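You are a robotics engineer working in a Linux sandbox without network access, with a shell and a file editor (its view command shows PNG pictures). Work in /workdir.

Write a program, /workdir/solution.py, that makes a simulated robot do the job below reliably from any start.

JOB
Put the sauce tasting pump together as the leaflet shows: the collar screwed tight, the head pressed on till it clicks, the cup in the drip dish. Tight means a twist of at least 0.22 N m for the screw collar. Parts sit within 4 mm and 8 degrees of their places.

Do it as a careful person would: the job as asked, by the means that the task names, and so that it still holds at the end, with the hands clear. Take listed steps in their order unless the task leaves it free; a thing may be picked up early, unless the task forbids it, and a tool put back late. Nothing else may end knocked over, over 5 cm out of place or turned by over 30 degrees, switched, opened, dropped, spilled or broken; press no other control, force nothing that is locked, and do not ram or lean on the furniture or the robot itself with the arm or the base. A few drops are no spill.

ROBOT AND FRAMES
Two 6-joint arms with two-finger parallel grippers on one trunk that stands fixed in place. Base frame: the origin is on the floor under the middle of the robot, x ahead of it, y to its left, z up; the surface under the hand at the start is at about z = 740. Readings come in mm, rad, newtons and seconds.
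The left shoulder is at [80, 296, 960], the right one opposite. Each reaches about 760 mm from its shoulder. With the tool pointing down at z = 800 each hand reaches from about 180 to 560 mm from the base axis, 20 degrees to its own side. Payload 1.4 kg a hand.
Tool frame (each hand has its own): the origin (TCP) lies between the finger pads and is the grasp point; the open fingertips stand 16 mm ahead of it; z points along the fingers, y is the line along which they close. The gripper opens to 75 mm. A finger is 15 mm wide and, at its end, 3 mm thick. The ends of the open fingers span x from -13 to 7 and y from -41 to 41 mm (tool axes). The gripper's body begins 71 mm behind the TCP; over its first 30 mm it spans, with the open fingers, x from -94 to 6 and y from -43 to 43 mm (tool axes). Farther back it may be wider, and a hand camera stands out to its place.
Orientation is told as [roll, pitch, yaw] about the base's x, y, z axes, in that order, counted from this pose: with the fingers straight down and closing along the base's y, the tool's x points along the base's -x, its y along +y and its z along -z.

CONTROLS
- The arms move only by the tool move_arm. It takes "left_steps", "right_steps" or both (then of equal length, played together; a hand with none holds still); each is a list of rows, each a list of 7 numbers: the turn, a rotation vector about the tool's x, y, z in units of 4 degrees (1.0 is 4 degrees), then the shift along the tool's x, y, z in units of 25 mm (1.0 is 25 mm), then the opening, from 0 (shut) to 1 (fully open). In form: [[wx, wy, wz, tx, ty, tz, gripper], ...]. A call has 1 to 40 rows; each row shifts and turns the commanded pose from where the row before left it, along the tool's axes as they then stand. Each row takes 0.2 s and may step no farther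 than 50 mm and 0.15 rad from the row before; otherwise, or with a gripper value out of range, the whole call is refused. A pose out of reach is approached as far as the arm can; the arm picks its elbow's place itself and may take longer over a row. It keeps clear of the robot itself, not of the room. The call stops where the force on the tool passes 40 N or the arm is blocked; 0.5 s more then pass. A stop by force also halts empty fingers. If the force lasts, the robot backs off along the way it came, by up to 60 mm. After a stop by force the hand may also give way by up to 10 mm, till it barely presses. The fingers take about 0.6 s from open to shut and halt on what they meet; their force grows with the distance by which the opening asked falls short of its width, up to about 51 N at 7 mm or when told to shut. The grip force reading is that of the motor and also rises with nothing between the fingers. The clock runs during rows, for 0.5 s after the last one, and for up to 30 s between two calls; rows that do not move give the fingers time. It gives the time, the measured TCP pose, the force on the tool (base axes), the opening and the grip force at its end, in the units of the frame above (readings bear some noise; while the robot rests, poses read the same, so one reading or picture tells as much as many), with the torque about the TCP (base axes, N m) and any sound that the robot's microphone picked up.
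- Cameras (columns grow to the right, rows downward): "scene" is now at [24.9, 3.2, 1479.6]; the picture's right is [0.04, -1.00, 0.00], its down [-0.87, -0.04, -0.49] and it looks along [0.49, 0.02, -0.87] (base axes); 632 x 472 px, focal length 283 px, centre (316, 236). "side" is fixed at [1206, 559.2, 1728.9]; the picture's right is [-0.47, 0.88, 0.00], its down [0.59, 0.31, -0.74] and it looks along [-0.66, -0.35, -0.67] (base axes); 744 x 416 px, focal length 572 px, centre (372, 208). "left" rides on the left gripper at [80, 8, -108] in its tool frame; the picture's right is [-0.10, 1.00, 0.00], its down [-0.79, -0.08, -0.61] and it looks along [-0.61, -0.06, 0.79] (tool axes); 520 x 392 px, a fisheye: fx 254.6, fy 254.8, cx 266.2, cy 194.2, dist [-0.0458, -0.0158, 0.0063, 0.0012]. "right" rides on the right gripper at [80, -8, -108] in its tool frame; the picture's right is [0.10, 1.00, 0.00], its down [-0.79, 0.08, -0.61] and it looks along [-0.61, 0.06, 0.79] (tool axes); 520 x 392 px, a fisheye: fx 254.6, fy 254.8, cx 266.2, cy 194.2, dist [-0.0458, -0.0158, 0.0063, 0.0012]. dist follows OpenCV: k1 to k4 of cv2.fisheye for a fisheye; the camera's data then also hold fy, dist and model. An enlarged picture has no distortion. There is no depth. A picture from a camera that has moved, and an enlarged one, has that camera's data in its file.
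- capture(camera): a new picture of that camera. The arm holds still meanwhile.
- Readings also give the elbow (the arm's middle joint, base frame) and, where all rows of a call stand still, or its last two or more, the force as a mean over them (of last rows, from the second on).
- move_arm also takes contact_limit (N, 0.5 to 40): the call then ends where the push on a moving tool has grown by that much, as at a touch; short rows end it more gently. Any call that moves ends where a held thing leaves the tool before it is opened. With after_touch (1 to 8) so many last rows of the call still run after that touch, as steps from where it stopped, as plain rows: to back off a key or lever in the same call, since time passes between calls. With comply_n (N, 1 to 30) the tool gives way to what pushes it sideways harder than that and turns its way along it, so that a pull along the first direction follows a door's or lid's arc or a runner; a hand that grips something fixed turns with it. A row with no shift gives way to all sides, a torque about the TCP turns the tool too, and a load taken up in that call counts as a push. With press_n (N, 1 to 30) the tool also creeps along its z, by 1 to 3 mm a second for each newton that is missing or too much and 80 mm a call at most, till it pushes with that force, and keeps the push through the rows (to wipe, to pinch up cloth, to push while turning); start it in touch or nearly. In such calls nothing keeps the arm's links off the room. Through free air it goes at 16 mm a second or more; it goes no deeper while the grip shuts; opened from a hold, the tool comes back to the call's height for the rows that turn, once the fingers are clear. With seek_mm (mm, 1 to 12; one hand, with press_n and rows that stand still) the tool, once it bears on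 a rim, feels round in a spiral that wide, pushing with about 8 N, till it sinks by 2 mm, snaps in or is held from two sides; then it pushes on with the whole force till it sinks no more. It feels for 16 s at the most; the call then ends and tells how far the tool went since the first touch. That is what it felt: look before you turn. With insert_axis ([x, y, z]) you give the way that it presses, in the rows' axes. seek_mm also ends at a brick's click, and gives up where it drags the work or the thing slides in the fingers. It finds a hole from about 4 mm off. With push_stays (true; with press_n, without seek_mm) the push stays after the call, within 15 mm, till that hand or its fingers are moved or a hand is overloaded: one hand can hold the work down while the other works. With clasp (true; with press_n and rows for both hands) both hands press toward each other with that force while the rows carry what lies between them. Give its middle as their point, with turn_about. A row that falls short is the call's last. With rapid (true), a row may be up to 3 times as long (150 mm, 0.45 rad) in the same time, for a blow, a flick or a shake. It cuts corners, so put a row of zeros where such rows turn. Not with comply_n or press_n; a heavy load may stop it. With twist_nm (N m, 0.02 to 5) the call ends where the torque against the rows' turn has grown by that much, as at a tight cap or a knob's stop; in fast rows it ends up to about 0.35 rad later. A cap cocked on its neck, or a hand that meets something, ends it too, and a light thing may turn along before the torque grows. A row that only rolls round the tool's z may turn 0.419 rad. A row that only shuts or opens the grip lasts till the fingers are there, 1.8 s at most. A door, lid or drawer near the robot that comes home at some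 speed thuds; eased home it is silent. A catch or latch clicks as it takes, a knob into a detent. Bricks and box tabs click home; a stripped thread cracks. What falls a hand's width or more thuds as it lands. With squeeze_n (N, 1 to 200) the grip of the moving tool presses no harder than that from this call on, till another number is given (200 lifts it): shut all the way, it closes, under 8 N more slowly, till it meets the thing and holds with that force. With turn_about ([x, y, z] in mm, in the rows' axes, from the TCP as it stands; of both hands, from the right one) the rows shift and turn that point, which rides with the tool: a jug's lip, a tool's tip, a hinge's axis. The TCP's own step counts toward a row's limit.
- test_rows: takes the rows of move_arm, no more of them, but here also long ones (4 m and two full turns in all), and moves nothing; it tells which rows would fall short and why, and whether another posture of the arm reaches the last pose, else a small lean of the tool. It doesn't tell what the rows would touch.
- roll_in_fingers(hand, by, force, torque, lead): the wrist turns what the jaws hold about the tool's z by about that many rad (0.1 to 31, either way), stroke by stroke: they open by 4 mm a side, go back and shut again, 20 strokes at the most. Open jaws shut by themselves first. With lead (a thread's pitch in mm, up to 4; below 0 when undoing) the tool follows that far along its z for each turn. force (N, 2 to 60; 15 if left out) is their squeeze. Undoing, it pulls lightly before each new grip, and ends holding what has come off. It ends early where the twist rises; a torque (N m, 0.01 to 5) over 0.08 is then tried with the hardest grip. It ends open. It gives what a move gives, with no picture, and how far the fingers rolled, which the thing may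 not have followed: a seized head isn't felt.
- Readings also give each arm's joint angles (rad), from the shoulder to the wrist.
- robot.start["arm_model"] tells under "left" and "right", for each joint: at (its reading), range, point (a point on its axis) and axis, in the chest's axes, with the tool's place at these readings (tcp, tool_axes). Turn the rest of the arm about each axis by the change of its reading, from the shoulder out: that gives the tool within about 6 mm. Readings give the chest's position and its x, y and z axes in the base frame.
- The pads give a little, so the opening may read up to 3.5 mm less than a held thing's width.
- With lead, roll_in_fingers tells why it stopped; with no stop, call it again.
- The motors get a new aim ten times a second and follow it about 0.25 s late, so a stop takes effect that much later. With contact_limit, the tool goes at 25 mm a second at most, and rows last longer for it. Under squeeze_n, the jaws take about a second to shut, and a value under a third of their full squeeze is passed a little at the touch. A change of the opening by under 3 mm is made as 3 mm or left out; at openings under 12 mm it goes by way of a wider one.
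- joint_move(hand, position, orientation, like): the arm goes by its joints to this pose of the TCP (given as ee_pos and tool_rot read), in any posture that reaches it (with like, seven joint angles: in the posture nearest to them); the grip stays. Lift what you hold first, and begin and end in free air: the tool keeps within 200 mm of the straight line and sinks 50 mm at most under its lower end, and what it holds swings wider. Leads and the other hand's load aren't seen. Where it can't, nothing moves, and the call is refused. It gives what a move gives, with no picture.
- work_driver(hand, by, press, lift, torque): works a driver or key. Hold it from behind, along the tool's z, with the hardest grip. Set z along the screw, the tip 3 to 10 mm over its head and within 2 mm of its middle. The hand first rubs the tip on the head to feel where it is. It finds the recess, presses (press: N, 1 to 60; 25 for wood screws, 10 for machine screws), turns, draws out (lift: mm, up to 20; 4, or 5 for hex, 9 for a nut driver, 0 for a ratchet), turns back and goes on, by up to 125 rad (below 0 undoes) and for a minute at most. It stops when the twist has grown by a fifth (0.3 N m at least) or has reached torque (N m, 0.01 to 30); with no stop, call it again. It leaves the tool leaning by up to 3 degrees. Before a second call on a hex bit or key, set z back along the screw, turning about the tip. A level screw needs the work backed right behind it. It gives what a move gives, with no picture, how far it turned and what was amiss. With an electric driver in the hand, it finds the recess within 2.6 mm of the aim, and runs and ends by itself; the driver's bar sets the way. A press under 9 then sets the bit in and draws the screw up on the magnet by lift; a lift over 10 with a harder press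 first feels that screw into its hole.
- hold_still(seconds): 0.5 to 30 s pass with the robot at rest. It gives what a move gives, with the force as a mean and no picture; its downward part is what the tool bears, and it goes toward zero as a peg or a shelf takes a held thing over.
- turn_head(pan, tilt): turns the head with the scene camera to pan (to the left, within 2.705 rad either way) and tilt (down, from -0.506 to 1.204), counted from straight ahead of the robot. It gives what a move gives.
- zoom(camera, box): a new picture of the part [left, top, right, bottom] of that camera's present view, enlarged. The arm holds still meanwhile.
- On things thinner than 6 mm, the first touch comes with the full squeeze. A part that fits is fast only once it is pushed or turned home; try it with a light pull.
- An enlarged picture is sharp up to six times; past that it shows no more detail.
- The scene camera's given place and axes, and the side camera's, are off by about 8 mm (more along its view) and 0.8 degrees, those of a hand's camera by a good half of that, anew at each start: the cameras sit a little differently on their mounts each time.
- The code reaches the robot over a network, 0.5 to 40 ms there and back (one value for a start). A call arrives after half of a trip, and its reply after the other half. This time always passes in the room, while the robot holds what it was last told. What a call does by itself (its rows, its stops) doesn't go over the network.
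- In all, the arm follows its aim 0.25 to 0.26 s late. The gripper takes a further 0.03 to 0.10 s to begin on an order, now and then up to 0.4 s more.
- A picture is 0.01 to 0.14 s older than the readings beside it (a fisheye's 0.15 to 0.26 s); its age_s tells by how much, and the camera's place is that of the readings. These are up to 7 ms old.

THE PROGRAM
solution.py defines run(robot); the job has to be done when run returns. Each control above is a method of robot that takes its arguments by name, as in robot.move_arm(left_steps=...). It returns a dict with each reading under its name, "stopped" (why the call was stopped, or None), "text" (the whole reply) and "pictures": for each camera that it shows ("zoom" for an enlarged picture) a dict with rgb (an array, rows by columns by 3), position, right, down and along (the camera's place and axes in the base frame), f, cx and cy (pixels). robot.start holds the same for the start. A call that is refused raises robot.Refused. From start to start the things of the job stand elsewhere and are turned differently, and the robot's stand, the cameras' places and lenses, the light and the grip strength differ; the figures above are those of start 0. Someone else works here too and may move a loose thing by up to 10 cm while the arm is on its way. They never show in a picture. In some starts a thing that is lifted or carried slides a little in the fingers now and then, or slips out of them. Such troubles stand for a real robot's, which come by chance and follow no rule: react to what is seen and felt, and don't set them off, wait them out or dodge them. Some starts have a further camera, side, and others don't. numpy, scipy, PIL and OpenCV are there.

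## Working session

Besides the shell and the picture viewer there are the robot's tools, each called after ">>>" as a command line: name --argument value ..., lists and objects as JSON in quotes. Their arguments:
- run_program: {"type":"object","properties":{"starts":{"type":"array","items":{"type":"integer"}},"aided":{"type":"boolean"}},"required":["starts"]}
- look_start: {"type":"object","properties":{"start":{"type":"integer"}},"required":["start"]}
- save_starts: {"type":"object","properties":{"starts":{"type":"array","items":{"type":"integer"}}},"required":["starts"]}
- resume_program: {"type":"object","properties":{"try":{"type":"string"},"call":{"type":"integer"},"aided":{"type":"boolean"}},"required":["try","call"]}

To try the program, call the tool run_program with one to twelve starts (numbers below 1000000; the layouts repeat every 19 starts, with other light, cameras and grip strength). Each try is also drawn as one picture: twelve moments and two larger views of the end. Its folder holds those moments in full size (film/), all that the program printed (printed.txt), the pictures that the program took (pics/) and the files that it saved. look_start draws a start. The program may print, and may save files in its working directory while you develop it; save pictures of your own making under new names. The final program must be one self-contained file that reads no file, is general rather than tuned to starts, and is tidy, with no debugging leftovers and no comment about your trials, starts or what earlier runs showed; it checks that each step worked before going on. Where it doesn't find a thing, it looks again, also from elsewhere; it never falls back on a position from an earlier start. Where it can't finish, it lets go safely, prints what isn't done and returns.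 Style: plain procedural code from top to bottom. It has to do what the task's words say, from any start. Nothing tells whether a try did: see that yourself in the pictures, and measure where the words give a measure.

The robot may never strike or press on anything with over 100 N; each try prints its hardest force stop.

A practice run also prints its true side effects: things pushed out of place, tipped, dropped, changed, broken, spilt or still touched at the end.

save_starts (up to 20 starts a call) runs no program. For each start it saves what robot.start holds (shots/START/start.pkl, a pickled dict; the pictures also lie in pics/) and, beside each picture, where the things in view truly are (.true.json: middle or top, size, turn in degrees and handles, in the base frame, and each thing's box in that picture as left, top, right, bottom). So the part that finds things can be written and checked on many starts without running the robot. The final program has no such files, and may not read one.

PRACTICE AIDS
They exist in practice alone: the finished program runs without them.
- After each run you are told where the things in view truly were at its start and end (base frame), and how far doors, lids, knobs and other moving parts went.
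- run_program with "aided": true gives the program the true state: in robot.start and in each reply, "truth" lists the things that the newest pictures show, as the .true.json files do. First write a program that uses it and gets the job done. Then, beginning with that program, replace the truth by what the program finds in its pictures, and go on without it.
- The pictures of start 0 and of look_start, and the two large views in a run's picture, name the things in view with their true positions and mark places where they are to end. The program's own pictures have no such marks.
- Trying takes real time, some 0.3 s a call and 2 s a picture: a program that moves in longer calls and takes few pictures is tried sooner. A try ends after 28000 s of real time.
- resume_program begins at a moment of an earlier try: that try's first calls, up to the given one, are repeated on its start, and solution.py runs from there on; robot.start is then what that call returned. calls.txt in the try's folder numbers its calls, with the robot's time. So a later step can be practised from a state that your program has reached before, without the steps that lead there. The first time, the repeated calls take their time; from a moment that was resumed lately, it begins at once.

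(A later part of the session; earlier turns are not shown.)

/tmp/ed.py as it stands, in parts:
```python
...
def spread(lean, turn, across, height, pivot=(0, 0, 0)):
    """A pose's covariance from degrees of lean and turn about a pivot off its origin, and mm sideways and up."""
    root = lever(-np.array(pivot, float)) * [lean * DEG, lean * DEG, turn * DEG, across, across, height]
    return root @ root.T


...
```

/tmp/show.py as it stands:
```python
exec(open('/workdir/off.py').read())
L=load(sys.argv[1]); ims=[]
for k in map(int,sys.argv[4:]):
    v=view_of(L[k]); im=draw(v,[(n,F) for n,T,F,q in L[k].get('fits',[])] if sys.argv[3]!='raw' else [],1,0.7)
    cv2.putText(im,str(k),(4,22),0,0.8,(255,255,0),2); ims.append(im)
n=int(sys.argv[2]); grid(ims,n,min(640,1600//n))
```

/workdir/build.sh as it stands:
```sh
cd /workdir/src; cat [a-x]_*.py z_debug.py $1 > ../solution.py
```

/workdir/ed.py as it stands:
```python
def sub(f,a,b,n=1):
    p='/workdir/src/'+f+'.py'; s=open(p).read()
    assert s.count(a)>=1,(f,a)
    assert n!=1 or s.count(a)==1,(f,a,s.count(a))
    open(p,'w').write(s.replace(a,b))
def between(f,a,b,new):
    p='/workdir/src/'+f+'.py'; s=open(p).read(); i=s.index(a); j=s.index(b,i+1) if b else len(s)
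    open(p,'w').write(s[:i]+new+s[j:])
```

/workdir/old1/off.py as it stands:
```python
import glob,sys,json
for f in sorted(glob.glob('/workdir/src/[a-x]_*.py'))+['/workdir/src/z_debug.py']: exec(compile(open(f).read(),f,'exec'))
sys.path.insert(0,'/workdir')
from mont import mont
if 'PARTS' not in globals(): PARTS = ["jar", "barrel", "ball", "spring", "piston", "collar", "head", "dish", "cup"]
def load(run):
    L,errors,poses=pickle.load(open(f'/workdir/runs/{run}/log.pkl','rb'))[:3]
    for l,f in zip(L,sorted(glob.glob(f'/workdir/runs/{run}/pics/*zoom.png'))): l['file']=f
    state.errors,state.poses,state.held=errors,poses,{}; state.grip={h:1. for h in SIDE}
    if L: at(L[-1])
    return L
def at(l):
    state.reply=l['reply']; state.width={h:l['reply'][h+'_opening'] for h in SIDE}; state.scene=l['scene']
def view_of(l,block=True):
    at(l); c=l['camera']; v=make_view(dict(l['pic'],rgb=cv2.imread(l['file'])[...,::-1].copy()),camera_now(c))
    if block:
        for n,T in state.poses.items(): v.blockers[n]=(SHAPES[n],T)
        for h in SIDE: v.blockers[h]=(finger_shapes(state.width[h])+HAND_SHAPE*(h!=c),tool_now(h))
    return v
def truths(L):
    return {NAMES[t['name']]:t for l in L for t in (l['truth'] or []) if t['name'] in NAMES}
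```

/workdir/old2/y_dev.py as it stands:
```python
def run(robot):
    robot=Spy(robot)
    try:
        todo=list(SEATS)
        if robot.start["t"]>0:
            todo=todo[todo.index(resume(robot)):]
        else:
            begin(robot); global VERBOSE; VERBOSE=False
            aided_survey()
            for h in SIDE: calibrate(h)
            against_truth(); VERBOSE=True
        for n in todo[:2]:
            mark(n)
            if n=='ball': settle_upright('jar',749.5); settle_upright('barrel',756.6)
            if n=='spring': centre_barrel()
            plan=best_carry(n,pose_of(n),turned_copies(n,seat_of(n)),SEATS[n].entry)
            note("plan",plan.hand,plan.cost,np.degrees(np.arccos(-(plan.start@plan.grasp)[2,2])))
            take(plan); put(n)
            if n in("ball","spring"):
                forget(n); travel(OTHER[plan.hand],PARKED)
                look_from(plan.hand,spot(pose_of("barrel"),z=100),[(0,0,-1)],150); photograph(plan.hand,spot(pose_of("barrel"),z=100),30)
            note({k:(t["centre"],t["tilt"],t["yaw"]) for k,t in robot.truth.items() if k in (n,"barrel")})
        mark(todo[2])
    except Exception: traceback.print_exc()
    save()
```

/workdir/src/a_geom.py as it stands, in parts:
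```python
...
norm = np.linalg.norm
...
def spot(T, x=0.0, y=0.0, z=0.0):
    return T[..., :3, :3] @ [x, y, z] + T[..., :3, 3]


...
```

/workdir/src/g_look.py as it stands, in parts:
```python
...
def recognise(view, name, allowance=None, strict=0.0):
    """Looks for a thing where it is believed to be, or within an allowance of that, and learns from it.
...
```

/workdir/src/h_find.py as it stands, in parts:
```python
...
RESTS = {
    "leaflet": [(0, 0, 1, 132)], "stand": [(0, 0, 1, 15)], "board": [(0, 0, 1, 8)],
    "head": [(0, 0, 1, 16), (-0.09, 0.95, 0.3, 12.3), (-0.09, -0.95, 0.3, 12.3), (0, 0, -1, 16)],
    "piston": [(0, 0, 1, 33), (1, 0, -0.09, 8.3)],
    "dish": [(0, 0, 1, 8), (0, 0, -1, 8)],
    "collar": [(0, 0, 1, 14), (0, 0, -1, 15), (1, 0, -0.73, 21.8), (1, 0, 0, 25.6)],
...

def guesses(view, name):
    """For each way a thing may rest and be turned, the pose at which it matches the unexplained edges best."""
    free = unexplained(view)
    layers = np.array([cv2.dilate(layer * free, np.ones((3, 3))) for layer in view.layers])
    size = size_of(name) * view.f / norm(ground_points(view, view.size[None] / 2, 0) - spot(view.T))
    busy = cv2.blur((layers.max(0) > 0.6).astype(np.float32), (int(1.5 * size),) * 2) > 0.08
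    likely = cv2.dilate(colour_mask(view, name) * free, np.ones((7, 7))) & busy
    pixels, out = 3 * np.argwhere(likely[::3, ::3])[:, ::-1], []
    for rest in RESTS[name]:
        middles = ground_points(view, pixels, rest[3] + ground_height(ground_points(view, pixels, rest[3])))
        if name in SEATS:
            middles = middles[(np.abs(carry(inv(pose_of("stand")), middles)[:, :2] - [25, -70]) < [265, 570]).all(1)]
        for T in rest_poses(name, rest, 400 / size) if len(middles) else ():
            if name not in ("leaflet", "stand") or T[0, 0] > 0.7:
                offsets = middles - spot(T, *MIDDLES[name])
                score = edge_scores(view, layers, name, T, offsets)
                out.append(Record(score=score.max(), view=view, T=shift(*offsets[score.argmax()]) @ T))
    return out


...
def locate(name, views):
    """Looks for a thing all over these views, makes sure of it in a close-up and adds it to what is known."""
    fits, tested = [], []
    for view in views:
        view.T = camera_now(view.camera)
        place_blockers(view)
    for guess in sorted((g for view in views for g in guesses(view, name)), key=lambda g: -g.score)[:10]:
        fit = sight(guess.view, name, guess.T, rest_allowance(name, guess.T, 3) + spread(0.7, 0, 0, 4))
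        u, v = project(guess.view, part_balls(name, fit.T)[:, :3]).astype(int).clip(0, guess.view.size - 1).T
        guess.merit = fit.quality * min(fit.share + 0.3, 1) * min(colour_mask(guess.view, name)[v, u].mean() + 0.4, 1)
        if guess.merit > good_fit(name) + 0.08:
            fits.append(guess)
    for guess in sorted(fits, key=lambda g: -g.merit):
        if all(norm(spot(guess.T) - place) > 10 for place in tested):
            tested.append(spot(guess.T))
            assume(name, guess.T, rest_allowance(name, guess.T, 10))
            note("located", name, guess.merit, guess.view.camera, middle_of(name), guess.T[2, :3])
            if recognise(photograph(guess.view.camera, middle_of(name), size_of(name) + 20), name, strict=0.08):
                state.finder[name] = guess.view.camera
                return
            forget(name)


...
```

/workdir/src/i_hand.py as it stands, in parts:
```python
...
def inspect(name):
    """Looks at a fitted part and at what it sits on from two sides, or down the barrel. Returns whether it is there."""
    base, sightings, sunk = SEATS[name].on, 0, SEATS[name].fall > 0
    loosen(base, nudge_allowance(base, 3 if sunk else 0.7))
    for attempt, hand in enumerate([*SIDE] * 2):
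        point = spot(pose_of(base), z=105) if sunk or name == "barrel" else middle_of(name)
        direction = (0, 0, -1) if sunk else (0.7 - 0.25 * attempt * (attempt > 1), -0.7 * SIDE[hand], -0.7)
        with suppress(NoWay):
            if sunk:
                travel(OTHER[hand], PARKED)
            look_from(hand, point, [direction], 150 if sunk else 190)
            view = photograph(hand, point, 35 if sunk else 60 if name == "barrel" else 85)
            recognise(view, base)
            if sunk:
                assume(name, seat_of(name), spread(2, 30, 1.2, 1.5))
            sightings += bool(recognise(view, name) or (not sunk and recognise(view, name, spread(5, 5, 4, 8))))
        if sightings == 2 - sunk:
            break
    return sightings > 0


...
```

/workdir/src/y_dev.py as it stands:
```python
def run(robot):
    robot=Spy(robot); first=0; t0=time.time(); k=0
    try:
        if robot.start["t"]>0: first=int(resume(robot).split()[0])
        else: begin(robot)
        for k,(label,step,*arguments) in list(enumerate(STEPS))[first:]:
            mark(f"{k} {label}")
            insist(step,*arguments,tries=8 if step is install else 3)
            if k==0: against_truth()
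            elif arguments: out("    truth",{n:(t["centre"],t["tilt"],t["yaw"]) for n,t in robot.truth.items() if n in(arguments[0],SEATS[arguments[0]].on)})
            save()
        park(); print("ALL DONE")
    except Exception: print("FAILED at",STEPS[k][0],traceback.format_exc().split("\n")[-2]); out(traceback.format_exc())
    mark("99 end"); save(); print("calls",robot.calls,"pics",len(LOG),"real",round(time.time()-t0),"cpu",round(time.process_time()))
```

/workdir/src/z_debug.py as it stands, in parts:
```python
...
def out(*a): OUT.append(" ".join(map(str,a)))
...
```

```bash
cd /workdir; python3 - <<'E'
from ed import *
sub('h_find','def guesses(view, name):\n    """For each way a thing may rest and be turned, the pose','def guesses(view, name):\n    """For each way a thing may rest and be turned, the pose')
sub('h_find','Record(score=score.max(), view=view, T=','Record(score=score.max(), view=view, rest=rest, T=')
sub('h_find','''    for guess in sorted((g for view in views for g in guesses(view, name)), key=lambda g: -g.score)[:10]:
''','''    ranked = sorted((g for view in views for g in guesses(view, name)), key=lambda g: -g.score)
    for guess in [g for rest in RESTS[name] for g in [g for g in ranked if g.rest == rest][:5]]:
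''')
sub('h_find','''    for guess in sorted(fits, key=lambda g: -g.merit):
        if all(norm(spot(guess.T) - place) > 10 for place in tested):
            tested.append(spot(guess.T))
''','''    for guess in sorted(fits, key=lambda g: 0.13 * (g.rest != RESTS[name][0]) - g.merit):
        if all(norm(spot(guess.T) - place) > 10 for place in tested):
            tested.append(spot(guess.T))
''')
sub('i_hand','''            sightings += bool(recognise(view, name) or (not sunk and recognise(view, name, spread(5, 5, 4, 8))))
''','''                sightings += bool(recognise(view, name, strict=0.3 if name == "ball" else 0.08))
            else:
                sightings += bool(recognise(view, name) or recognise(view, name, spread(5, 5, 4, 8)))
''')
E
cat > sum.sh <<'E'
for d in "$@"; do echo "### $d"; grep -vE "^      #|^    off |located .* scene|  File|\^\^|goal cost|width|grasp off|fit: lag" runs/$d/out.txt | sed 's/  */ /g; s/\[ /[/g; s/ at call / @/' | awk '/^==/{printf "\n"} {printf "%s |",substr($0,1,170)}'; echo; done
E
sh build.sh y_dev.py
```

```text
(no output)
```

>>> run_program --starts '[0,4]' --aided true

```text
start 0: the program ran to its end; ended at 1678 s after 1573 calls; force stops 0; side effects: none; picture: runs/027_start0/film.png
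truly, at the start (base frame, mm): square pump jar middle [346.0, -279.0, 792.0], turned 164.0 degrees; pump barrel middle [432.0, 206.0, 761.0], turned 148.0 degrees; valve ball middle [296.0, 395.0, 746.0], turned 151.0 degrees; pump spring middle [536.0, 251.0, 758.0], turned 106.0 degrees; pump piston middle [346.0, 345.0, 781.0], turned -146.0 degrees; drip dish middle [320.0, 47.0, 748.0], turned 77.0 degrees; tasting cup middle [528.0, -211.0, 758.0], turned -43.0 degrees; screw collar middle [654.0, -68.0, 754.0], turned -55.0 degrees; pump head middle [322.0, 196.0, 762.0], turned -109.0 degrees; drying board middle [420.0, 295.0, 767.0], turned -90.0 degrees; pump stand middle [458.0, 50.0, 760.0], turned -90.0 degrees; pump leaflet middle [668.0, 262.0, 873.0], turned -91.0 degrees
truly, at the end (base frame, mm): square pump jar middle [491.0, 49.0, 802.0], turned 90.0 degrees; pump barrel middle [491.0, 49.0, 813.0], turned 107.0 degrees; valve ball middle [491.0, 49.0, 815.0], turned -147.0 degrees; pump spring middle [490.0, 50.0, 832.0], turned -5.0 degrees; pump piston middle [490.0, 49.0, 884.0], turned -132.0 degrees; drip dish middle [417.0, 51.0, 758.0], turned 90.0 degrees; tasting cup middle [528.0, -211.0, 758.0], turned -43.0 degrees; screw collar middle [491.0, 49.0, 858.0], turned -34.0 degrees; pump head middle [460.0, 49.0, 919.0], turned -91.0 degrees; pump stand middle [458.0, 50.0, 760.0], turned -90.0 degrees; pump leaflet middle [668.0, 262.0, 873.0], turned -91.0 degrees; drying board middle [420.0, 295.0, 767.0], turned -90.0 degrees; wiring chart middle [881.0, 10.0, 873.0], turned 90.0 degrees
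    22 TROUBLE the stand is nowhere to be seen
    1366 TROUBLE the cup is not where it was
    1393 TROUBLE the cup is not where it was
    1418 TROUBLE the cup is not where it was
    1443 TROUBLE the cup is not where it was
    1469 TROUBLE the cup is not where it was
    1496 TROUBLE the cup is not where it was
    1521 TROUBLE the cup is not where it was
    1573 TROUBLE the cup is not where it was
FAILED at the cup in the dish <run_path>.Trouble: the cup is not where it was
calls 1573 pics 339 real 919 cpu 162

start 4: the program ran to its end; ended at 1869 s after 1794 calls; force stops 0; side effects: pump cup is still touched; picture: runs/027_start4/film.png
truly, at the start (base frame, mm): square pump jar middle [392.0, -282.0, 792.0], turned -96.0 degrees; pump barrel middle [456.0, 363.0, 753.0], turned -52.0 degrees; valve ball middle [312.0, 212.0, 754.0], turned -180.0 degrees; pump spring middle [299.0, -50.0, 758.0], turned -125.0 degrees; pump piston middle [351.0, 282.0, 773.0], turned -75.0 degrees; drip dish middle [533.0, -527.0, 748.0], turned -105.0 degrees; tasting cup middle [392.0, -476.0, 758.0], turned 7.0 degrees; screw collar middle [304.0, -111.0, 754.0], turned -90.0 degrees; pump head middle [343.0, 96.0, 764.0], turned 63.0 degrees; drying board middle [385.0, 123.0, 767.0], turned -91.0 degrees; pump stand middle [458.0, -100.0, 760.0], turned -90.0 degrees; pump leaflet middle [662.0, 113.0, 873.0], turned -91.0 degrees
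truly, at the end (base frame, mm): square pump jar middle [490.0, -100.0, 802.0], turned -91.0 degrees; pump barrel middle [490.0, -100.0, 813.0], turned 113.0 degrees; valve ball middle [490.0, -100.0, 815.0], turned 73.0 degrees; pump spring middle [489.0, -99.0, 832.0], turned -150.0 degrees; pump piston middle [489.0, -100.0, 883.0], turned -124.0 degrees; drip dish middle [418.0, -101.0, 758.0], turned -90.0 degrees; tasting cup middle [368.0, -260.0, 758.0], turned 42.0 degrees; screw collar middle [490.0, -100.0, 858.0], turned -41.0 degrees; pump head middle [461.0, -99.0, 920.0], turned -91.0 degrees; pump stand middle [458.0, -100.0, 760.0], turned -90.0 degrees; drying board middle [385.0, 123.0, 767.0], turned -91.0 degrees
    1455 TROUBLE the fingers missed the cup
    1467 TROUBLE the cup is not where it was
    1587 TROUBLE the left arm was stopped: stopped in row 7 (left hand): the held thing left the tool; the commanded pose is now the measured one
    1632 TROUBLE the fingers missed the cup
    1671 TROUBLE the fingers missed the cup
    1719 TROUBLE the fingers missed the cup
    1757 TROUBLE the fingers missed the cup
    1794 TROUBLE the fingers missed the cup
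FAILED at the cup in the dish <run_path>.Trouble: the fingers missed the cup
calls 1794 pics 320 real 1020 cpu 183
```

```bash
cd /workdir; sh sum.sh 027_start0 | cut -c1-900 | sed 's/| truth.*//' ; sed -n '/== 12 /,$p' runs/027_start0/out.txt | head -14 | cut -c1-110;  sed -n '/== 12 /,$p' runs/027_start4/out.txt | grep -v " s " | head -42| cut -c1-110; head -12 runs/027_start0/out.txt | cut -c1-110
```

```text
### 027_start0

== 0 the look round @0 t 0 | TROUBLE the stand is nowhere to be seen | off truth: {'barrel': [-10.0, 8.0, 2.0], 'ball': [-13.0, 8.0, -0.0], 'spring': [-9.0, 11.0, 0.0], 'piston': [-10.0, 9.0, -0.0], 'board': [-11.0, 10.0, -0.0], 'stand': [- |
== 1 the jar in the stand @92 t 106 | located dish 0.86 right [312.87 51.29 748. ] [0. 0. 1.] | located cup 0.49 right [252.12 -244. 758.7 ] [0.98 0. 0.19] | located head 0.81 left [307.77 203.44 756. ] [0. 0. 1.] | located jar 0.79 right [345.26 -276.57 792. ] [0. 0. 1.] | located collar 0.88 right [651.75 -56.9 754. ] [0. 0. 1.] | plan right True 0.07 56 36.32 | take: missing 0.27 lag [0.05 -0.05 -0.61] | fit: off [0.19 -0.43 0.06 1.19 0.97 2.6 ] | in seat [0.23 -0.49 0.07 0.78 0.45 2.49] 
== 2 the barrel in the jar @256 t 272 | plan left True 0.63 27 6.17 | take: missing 0.01 lag [-1.6 0.3 -2.79] | fit: off [0. -0.36 0.62 1.56 1.08 -0.01] | in seat [-0.68 0.43 -164.43 0.19 1.78 -0.55] 
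== 3 the ball in the barrel @408 t 408 | plan left True 0.55 12 1.14 | take: missing -0.2 lag [0.93 -0.39 -1.15] | fit: off [0.02 0.42 -0.16 -2.32 0.72 -3.94] | in seat [0. -0. -0. 0.13 -0.06 0.15] 
== 4 the spring in the barrel @511 t 511 | plan left True 0.25 18 15.53 | take: missing 0.03 lag [-0.55 0.12 -3.29] | fit: off [0.77 -0.31 -0.69 0.24 0.26 -1.71] | in seat [-1.38 -1.66 7.57 1.77 -1.52 0.52] 
== 5 the barrel in the middle of the jar @639 t 632 | misplaced barrel [0. 0. 0. -2.82 -2.07 0. ] | take: missing -0.58 lag [0.78 1.21 -2.67] | misplaced barrel [0. 0. 0. -1.14 0.35 0. ] 
== 6 the piston in the barrel @690 t 690 | plan left True 0.04 11 27.7 | take: missing -0.73 lag [1.25 0.65 -0.76] | fit: off [-0.24 -0.51 0.15 0.84 -0.44 0.92] | in seat [-0.44 0.24 -179.83 -0.63 0.43 0.89] 
== 7 the barrel in the middle under the collar @792 t 784 | misplaced barrel [0. 0. 0. -2.1 0.69 0. ] | take: missing 0.2 lag [-0.81 -0.74 -3.05] | misplaced barrel [0. 0. 0. -0.07 -0.17 0. ] 
== 8 the collar on the jar @863 t 854 | plan right True 0.83 51.4 40.27 | take: missing -1.38 lag [1.21 0.58 -2.84] | fit: off [-0.36 0.35 0.34 -0.29 -0.27 -0.87] | in seat [0.09 0.37 30.41 0.01 0.03 -0.66] 
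== 9 the collar screwed tight @986 t 967 | left 10.93 5:0.00/0.01 35:-0.01/-0.02 65:0.02/-0.02 95:0.00/0.01 125:-0.05/-0.00 155:0.05/-0.04 180:0.01/0.05 | left 10.28 5:-0.01/0.02 35:-0.01/-0.03 65:0.01/-0.03 95:0.04/0.03 125:-0.04/0.05 155:0.03/-0.01 180:0.02/0.04 | left 8.87 5:0.00/-0.02 35:-0.03/-0.08 65:0.03/-0.00 95:0.03/-0.02 125:-0.01/0.01 155:-0.01/-0.02 180:-0.04/0.03 | left 7.62 5:0.02/0.01 35:-0.03/-0.07 65:0.01/-0.04 95:-0.02/-0.03 125:0.00/0.01 155:-0.01/-0.02 180:-0.08/-0.02 | left 5.91 5:-0.01/-0.02 35:-0.04/-0.00 65:-0.03/-0.02 95:-0.02/-0.02 125:0.02/0.03 155:-0.03/0.03 180:-0.04/0.03 | left 4.64 5:0.03/0.02 35:0.01/0.02 65:0.03/-0.01 95:-0.01/0.03 125:0.01/-0.01 155:-0.04/0.04 180:0.01/0.00 | left 3.68 5:-0.07/-0.04 10:0.07/0.07 15:0.07/0.10 20:0.19/0.26 22:0.29/0.38 24:0.40/0.46 | thread left 2.01 |
== 10 the head clicked on @1136 t 1171 | plan left True 0.06 38 28.7 | take: missing -0.51 lag [0.13 1.6 -2.54] | fit: off [-0.46 -0.42 0.14 1.64 -1.1 10.23] | !! 1229 move_arm None ['heard: snap'] | press [-22.71 20.18 -63.41] [-6.4, 2.6, 13.2] 1 | in seat [0.12 2.6 0.05 1.09 -0.24 0.62] 
== 11 the dish in its frame @1243 t 1275 | plan left True 0.8 2 2.05 | take: missing 0.13 lag [0.21 2.12 -4.08] | fit: off [0.66 -0.12 0.37 -0.21 1.37 1.27] | in seat [0.49 -1.09 0.71 1.11 0.83 0.78] 
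== 12 the cup in the dish @1354 t 1398 | plan right True 0.19 44 25.85 | TROUBLE the cup is not where it was | located cup 0.82 right [604.59 -166.82 758.7 ] [0.98 0. 0.19] | plan right True 0.39 44 29.33 | TROUBLE the cup is not where it was | located cup 0.65 right [548.88 -130.47 758.7 ] [0.98 0. 0.19] | plan right True 0.97 44 27.65 | TROUBLE the cup is not where it was | located cup 0.69 right [541.76 -195.11 758.7 ] [0.98 0. 0.19] | plan right True 1.09 44 27.24 | TROUBLE the cup is not where it was | located cup 0.74 right [590.61 -167.69 758.7 ] [0.98 0. 0.19] | plan right True 1.44 44 22.6 | TROUBLE the cup is not where it was | located cup 0.69 right [574.98 -132.25 758.7 ] [0.98 0. 0.19] | plan right True 1.8 44 33.9 | TROUBLE the cup is not where it was | located cup 0.75 right [555.26 -171. 758.7 ] [0.98 0. 0.19] | plan right True 2.49 44 31.18 | TROUBLE the cup is not where
== 99 end @1573 t 1678 |
== 12 the cup in the dish at call 1354 t 1398
    plan right True 0.19 44 25.85
      #239 r cup q0.03 sh1.00 s10 d[ 0.2  0.6 -0.3][-13.9   2.6   0.2]
    TROUBLE the cup is not where it was
    located cup 0.82 right [ 604.59 -166.82  758.7 ] [0.98 0.   0.19]
      #251 r cup q0.67 sh1.00 s1 d[ 1.5 -0.5  1.4][-9.9  3.6 -0.3]
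    plan right True 0.39 44 29.33
      #252 r cup q0.00 sh1.00 s1 d[-0.1  0.1 -0.1][-4.6 -0.6 -0.6]
    TROUBLE the cup is not where it was
    located cup 0.65 right [ 548.88 -130.47  758.7 ] [0.98 0.   0.19]
      #264 r cup q0.68 sh1.00 s5 d[ 6.  -1.8  5.3][ 3.  -0.4  0.2]
    plan right True 0.97 44 27.65
      #265 r cup q0.01 sh1.00 s0 d[-0.   0.   0.1][-0.1 -1.1 -0. ]
    TROUBLE the cup is not where it was
== 12 the cup in the dish at call 1425 t 1439
    plan right True 0.88 44 54.6
      #247 r cup q0.47 sh1.00 s1 d[-0.2  0.4  0.8][-2.6 -2.8  0.3]
      #248 r cup q0.48 sh1.00 s2 d[-0.3  0.3 -0.6][-1.2 -2.  -0.1]
      #249 r cup q0.69 sh1.00 s4 d[ 0.8 -0.5 -2.3][-0.2 -0.2  0.2]
    take: missing -0.13 lag [ 1.97 -0.05 -3.62]
      #250 r cup q0.59 sh1.00 s1 d[-0.  0. -1.][-0.3 -0.5 -0.8]
    width 36.0 force 9.0
    TROUBLE the fingers missed the cup
    plan right True 0.86 44 55.26
      #253 r cup q0.31 sh1.00 s6 d[0.3 0.9 0.8][ 0.2 10.2 -2.2]
    TROUBLE the cup is not where it was
    located cup 0.54 right [ 399.77 -466.59  758.  ] [0. 0. 1.]
      #265 r cup q0.59 sh1.00 s2 d[-0.5  0.1 -0.1][-1.7 -0.5  1.9]
    plan right False 0.04 44 25.14
      #266 r cup q0.48 sh1.00 s2 d[-0.4  0.2 -0.3][-0.7 -2.4  1.6]
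      #267 r cup q0.41 sh1.00 s0 d[-0.3  0.2 -0.3][0.  0.  0.5]
      #268 r cup q0.46 sh1.00 s2 d[-0.1 -0.1 -1.9][1.2 1.2 0. ]
    take: missing -1.01 lag [ 2.75 -0.63 -4.71]
      #269 r cup q0.54 sh1.00 s0 d[-0.1 -0.   0.1][ 0.1  0.3 -0.3]
    width 39.1 force 4.7
    grasp off [-0.13  0.05 -0.21 -0.8   0.32 -1.54]
      #270 r cup q0.41 sh0.82 s2 d[-0.6 -0.6 -0.6][ 1.8 -1.4 -0.8]
    goal cost 0.0
      #271 r cup q0.40 sh0.79 s0 d[-0.1  0.   0.5][ 0.  -0.5 -0.7]
      #272 r cup q0.45 sh1.00 s1 d[-1.1  0.1  0. ][-4.2 -1.   1.9]
    plan left True 0.89 44 56.73
      #275 l cup q0.57 sh1.00 s2 d[ 0.5 -0.   0.6][-2.7  4.3  1.1]
      #276 l cup q0.56 sh1.00 s1 d[ 0.3 -0.  -0.3][-1.1  0.3  0.6]
      #277 l cup q0.64 sh1.00 s0 d[ 0.1 -0.1 -0.1][ 0.1  0.6 -0.4]
    take: missing -2.15 lag [ 1.87 -1.49 -2.14]
      #278 l cup q0.62 sh1.00 s0 d[0.2 0.2 0.1][-0.4  0.  -0.6]
    width 39.1 force 3.9
    grasp off [-0.02  0.42 -0.01 -0.56 -0.23 -1.08]
      #279 l cup q0.61 sh0.81 s1 d[-1.5 -1.1  0.1][ 1.2 -2.8  1. ]
    goal cost 0.77
   !! 1587 move_arm stopped in row 7 (left hand): the held thing left the tool; the commanded pose is now the 
    TROUBLE the left arm was stopped: stopped in row 7 (left hand): the held thing left the tool; the commande
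    located cup 0.69 right [ 368.68 -252.41  758.  ] [0. 0. 1.]
      #291 r cup q0.55 sh1.00 s2 d[ 0.1 -0.8  0.1][-1.5  0.3  0.7]
    plan right True 1.03 44 44.15
      #292 r cup q0.58 sh1.00 s1 d[-0.1  0.3  0. ][ 0.1 -0.3  1. ]
== 0 the look round at call 0 t 0
    located leaflet 0.67 scene [625.45 273.36 872.  ] [0. 0. 1.]
      #7 s leaflet q0.75 sh1.00 s5 d[ 0.6 -0.1 -0. ][ 20.3   0.5 -18.3]
    located board 0.74 scene [409.88 304.69 748.  ] [0. 0. 1.]
      #11 s board q0.68 sh1.00 s2 d[-0.1  0.7 -2.7][-1.4  0.9 -3.3]
    TROUBLE the stand is nowhere to be seen
    located stand 0.62 scene [446.88  60.4  755.  ] [0. 0. 1.]
      #17 s stand q0.89 sh1.00 s7 d[0.3 0.2 2.2][ 14.6   1.2 -28.6]
    located piston 0.88 scene [340.85 357.46 781.  ] [0. 0. 1.]
      #26 s piston q0.86 sh1.00 s0 d[0.2 0.1 0. ][ 0.1 -0.   0.4]
    located barrel 0.79 scene [429.3  216.32 761.5 ] [0.99 0.   0.16]
      #27 s barrel q0.82 sh1.00 s1 d[ 0.5 -0.3 -0. ][-4.9 -1.8  6.2]
```

```bash
cd /workdir; python3 /tmp/show.py 027_start0 4 fit 7 17 251 264; cp m.png m2.png; python3 /tmp/show.py 027_start4 4 fit 250 270 279 278; python3 -c "
import cv2,numpy as np
a,b=cv2.imread('m2.png'),cv2.imread('m.png'); cv2.imwrite('m.png',np.vstack([a,b]))"; sed -n '13,40p' runs/027_start0/out.txt | cut -c1-100
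```

```text
    located spring 0.61 scene [524.88 257.95 758.  ] [0. 0. 1.]
      #28 s spring q0.62 sh1.00 s0 d[-0.1  0.1  0.1][ 7.4  5.  -0.1]
    located ball 0.71 scene [288.3  404.53 746.  ] [0. 0. 1.]
      #29 s ball q0.63 sh1.00 s0 d[ 0. -0.  0.][ 0.1  1.  -0.1]
      #30 l left q0.74 sh0.69 s0 d[ 0.1 -0.2  0.1][-1.2  0.9  2.4]
      #31 l stand q0.90 sh1.00 s2 d[-0.3 -2.  -2.2][  9.7 -16.8  -7.9]
      #32 l left q0.80 sh0.55 s0 d[-0.   0.1  0. ][ 0.1  0.  -0.1]
      #33 l stand q0.91 sh1.00 s1 d[-0.7  0.  -0.2][-1.6  0.7  0.6]
      #34 l stand q0.85 sh1.00 s1 d[0.3 0.2 0.1][ 1.2 -0.8  1.1]
      #35 l stand q0.84 sh0.99 s3 d[-0.5 -0.5  0.2][-2.5 -1.9 -2.6]
      #36 l stand q0.85 sh1.00 s0 d[-0.1  0.1 -0. ][ 0.3 -0.6 -1. ]
      #37 r right q0.78 sh0.67 s1 d[-0.2 -0.1  0. ][-3.1  4.5  7.3]
      #38 r stand q0.91 sh1.00 s1 d[ 0.   1.9 -0.8][  0.8  -6.  -12.4]
      #39 r right q0.80 sh0.55 s0 d[-0.2 -0.   0.1][ 0.1 -0.1 -0.2]
      #40 r stand q0.92 sh1.00 s2 d[0.2 0.4 0.1][-0.  -2.8  3.4]
      #41 r stand q0.84 sh1.00 s3 d[ 0.5 -0.1  0.3][1.6 1.8 3.8]
      #42 r stand q0.82 sh1.00 s3 d[ 0.1  0.4 -0.4][ 1.7  1.  -1.8]
      #43 r stand q0.82 sh0.99 s1 d[-0.3  0.2 -0.1][-1.3  0.3  0.5]
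   off truth: {'barrel': [-10.0, 8.0, 2.0], 'ball': [-13.0, 8.0, -0.0], 'spring': [-9.0, 11.0, 0.0],
== 1 the jar in the stand at call 92 t 106
      #45 s barrel q0.75 sh1.00 s0 d[0.1 0.  0. ][-0.6 -0.3  1.1]
      #45 s ball q0.64 sh1.00 s0 d[-0. -0. -0.][ 0.7  0.3 -0.1]
      #45 s spring q0.56 sh1.00 s0 d[-0. -0. -0.][-0.4  0.3  0. ]
      #45 s piston q0.84 sh0.88 s0 d[ 0.1 -0.  -0. ][ 0.2  0.3 -0.5]
    located dish 0.86 right [312.87  51.29 748.  ] [0. 0. 1.]
      #55 r dish q0.58 sh0.56 s0 d[-0.1 -0.4 -2. ][ 0.   0.7 -0.4]
    located cup 0.49 right [ 252.12 -244.    758.7 ] [0.98 0.   0.19]
      #56 r cup q0.68 sh1.00 s5 d[ 4.5  4.5 -2.9][-0.8 -0.8  0. ]
```

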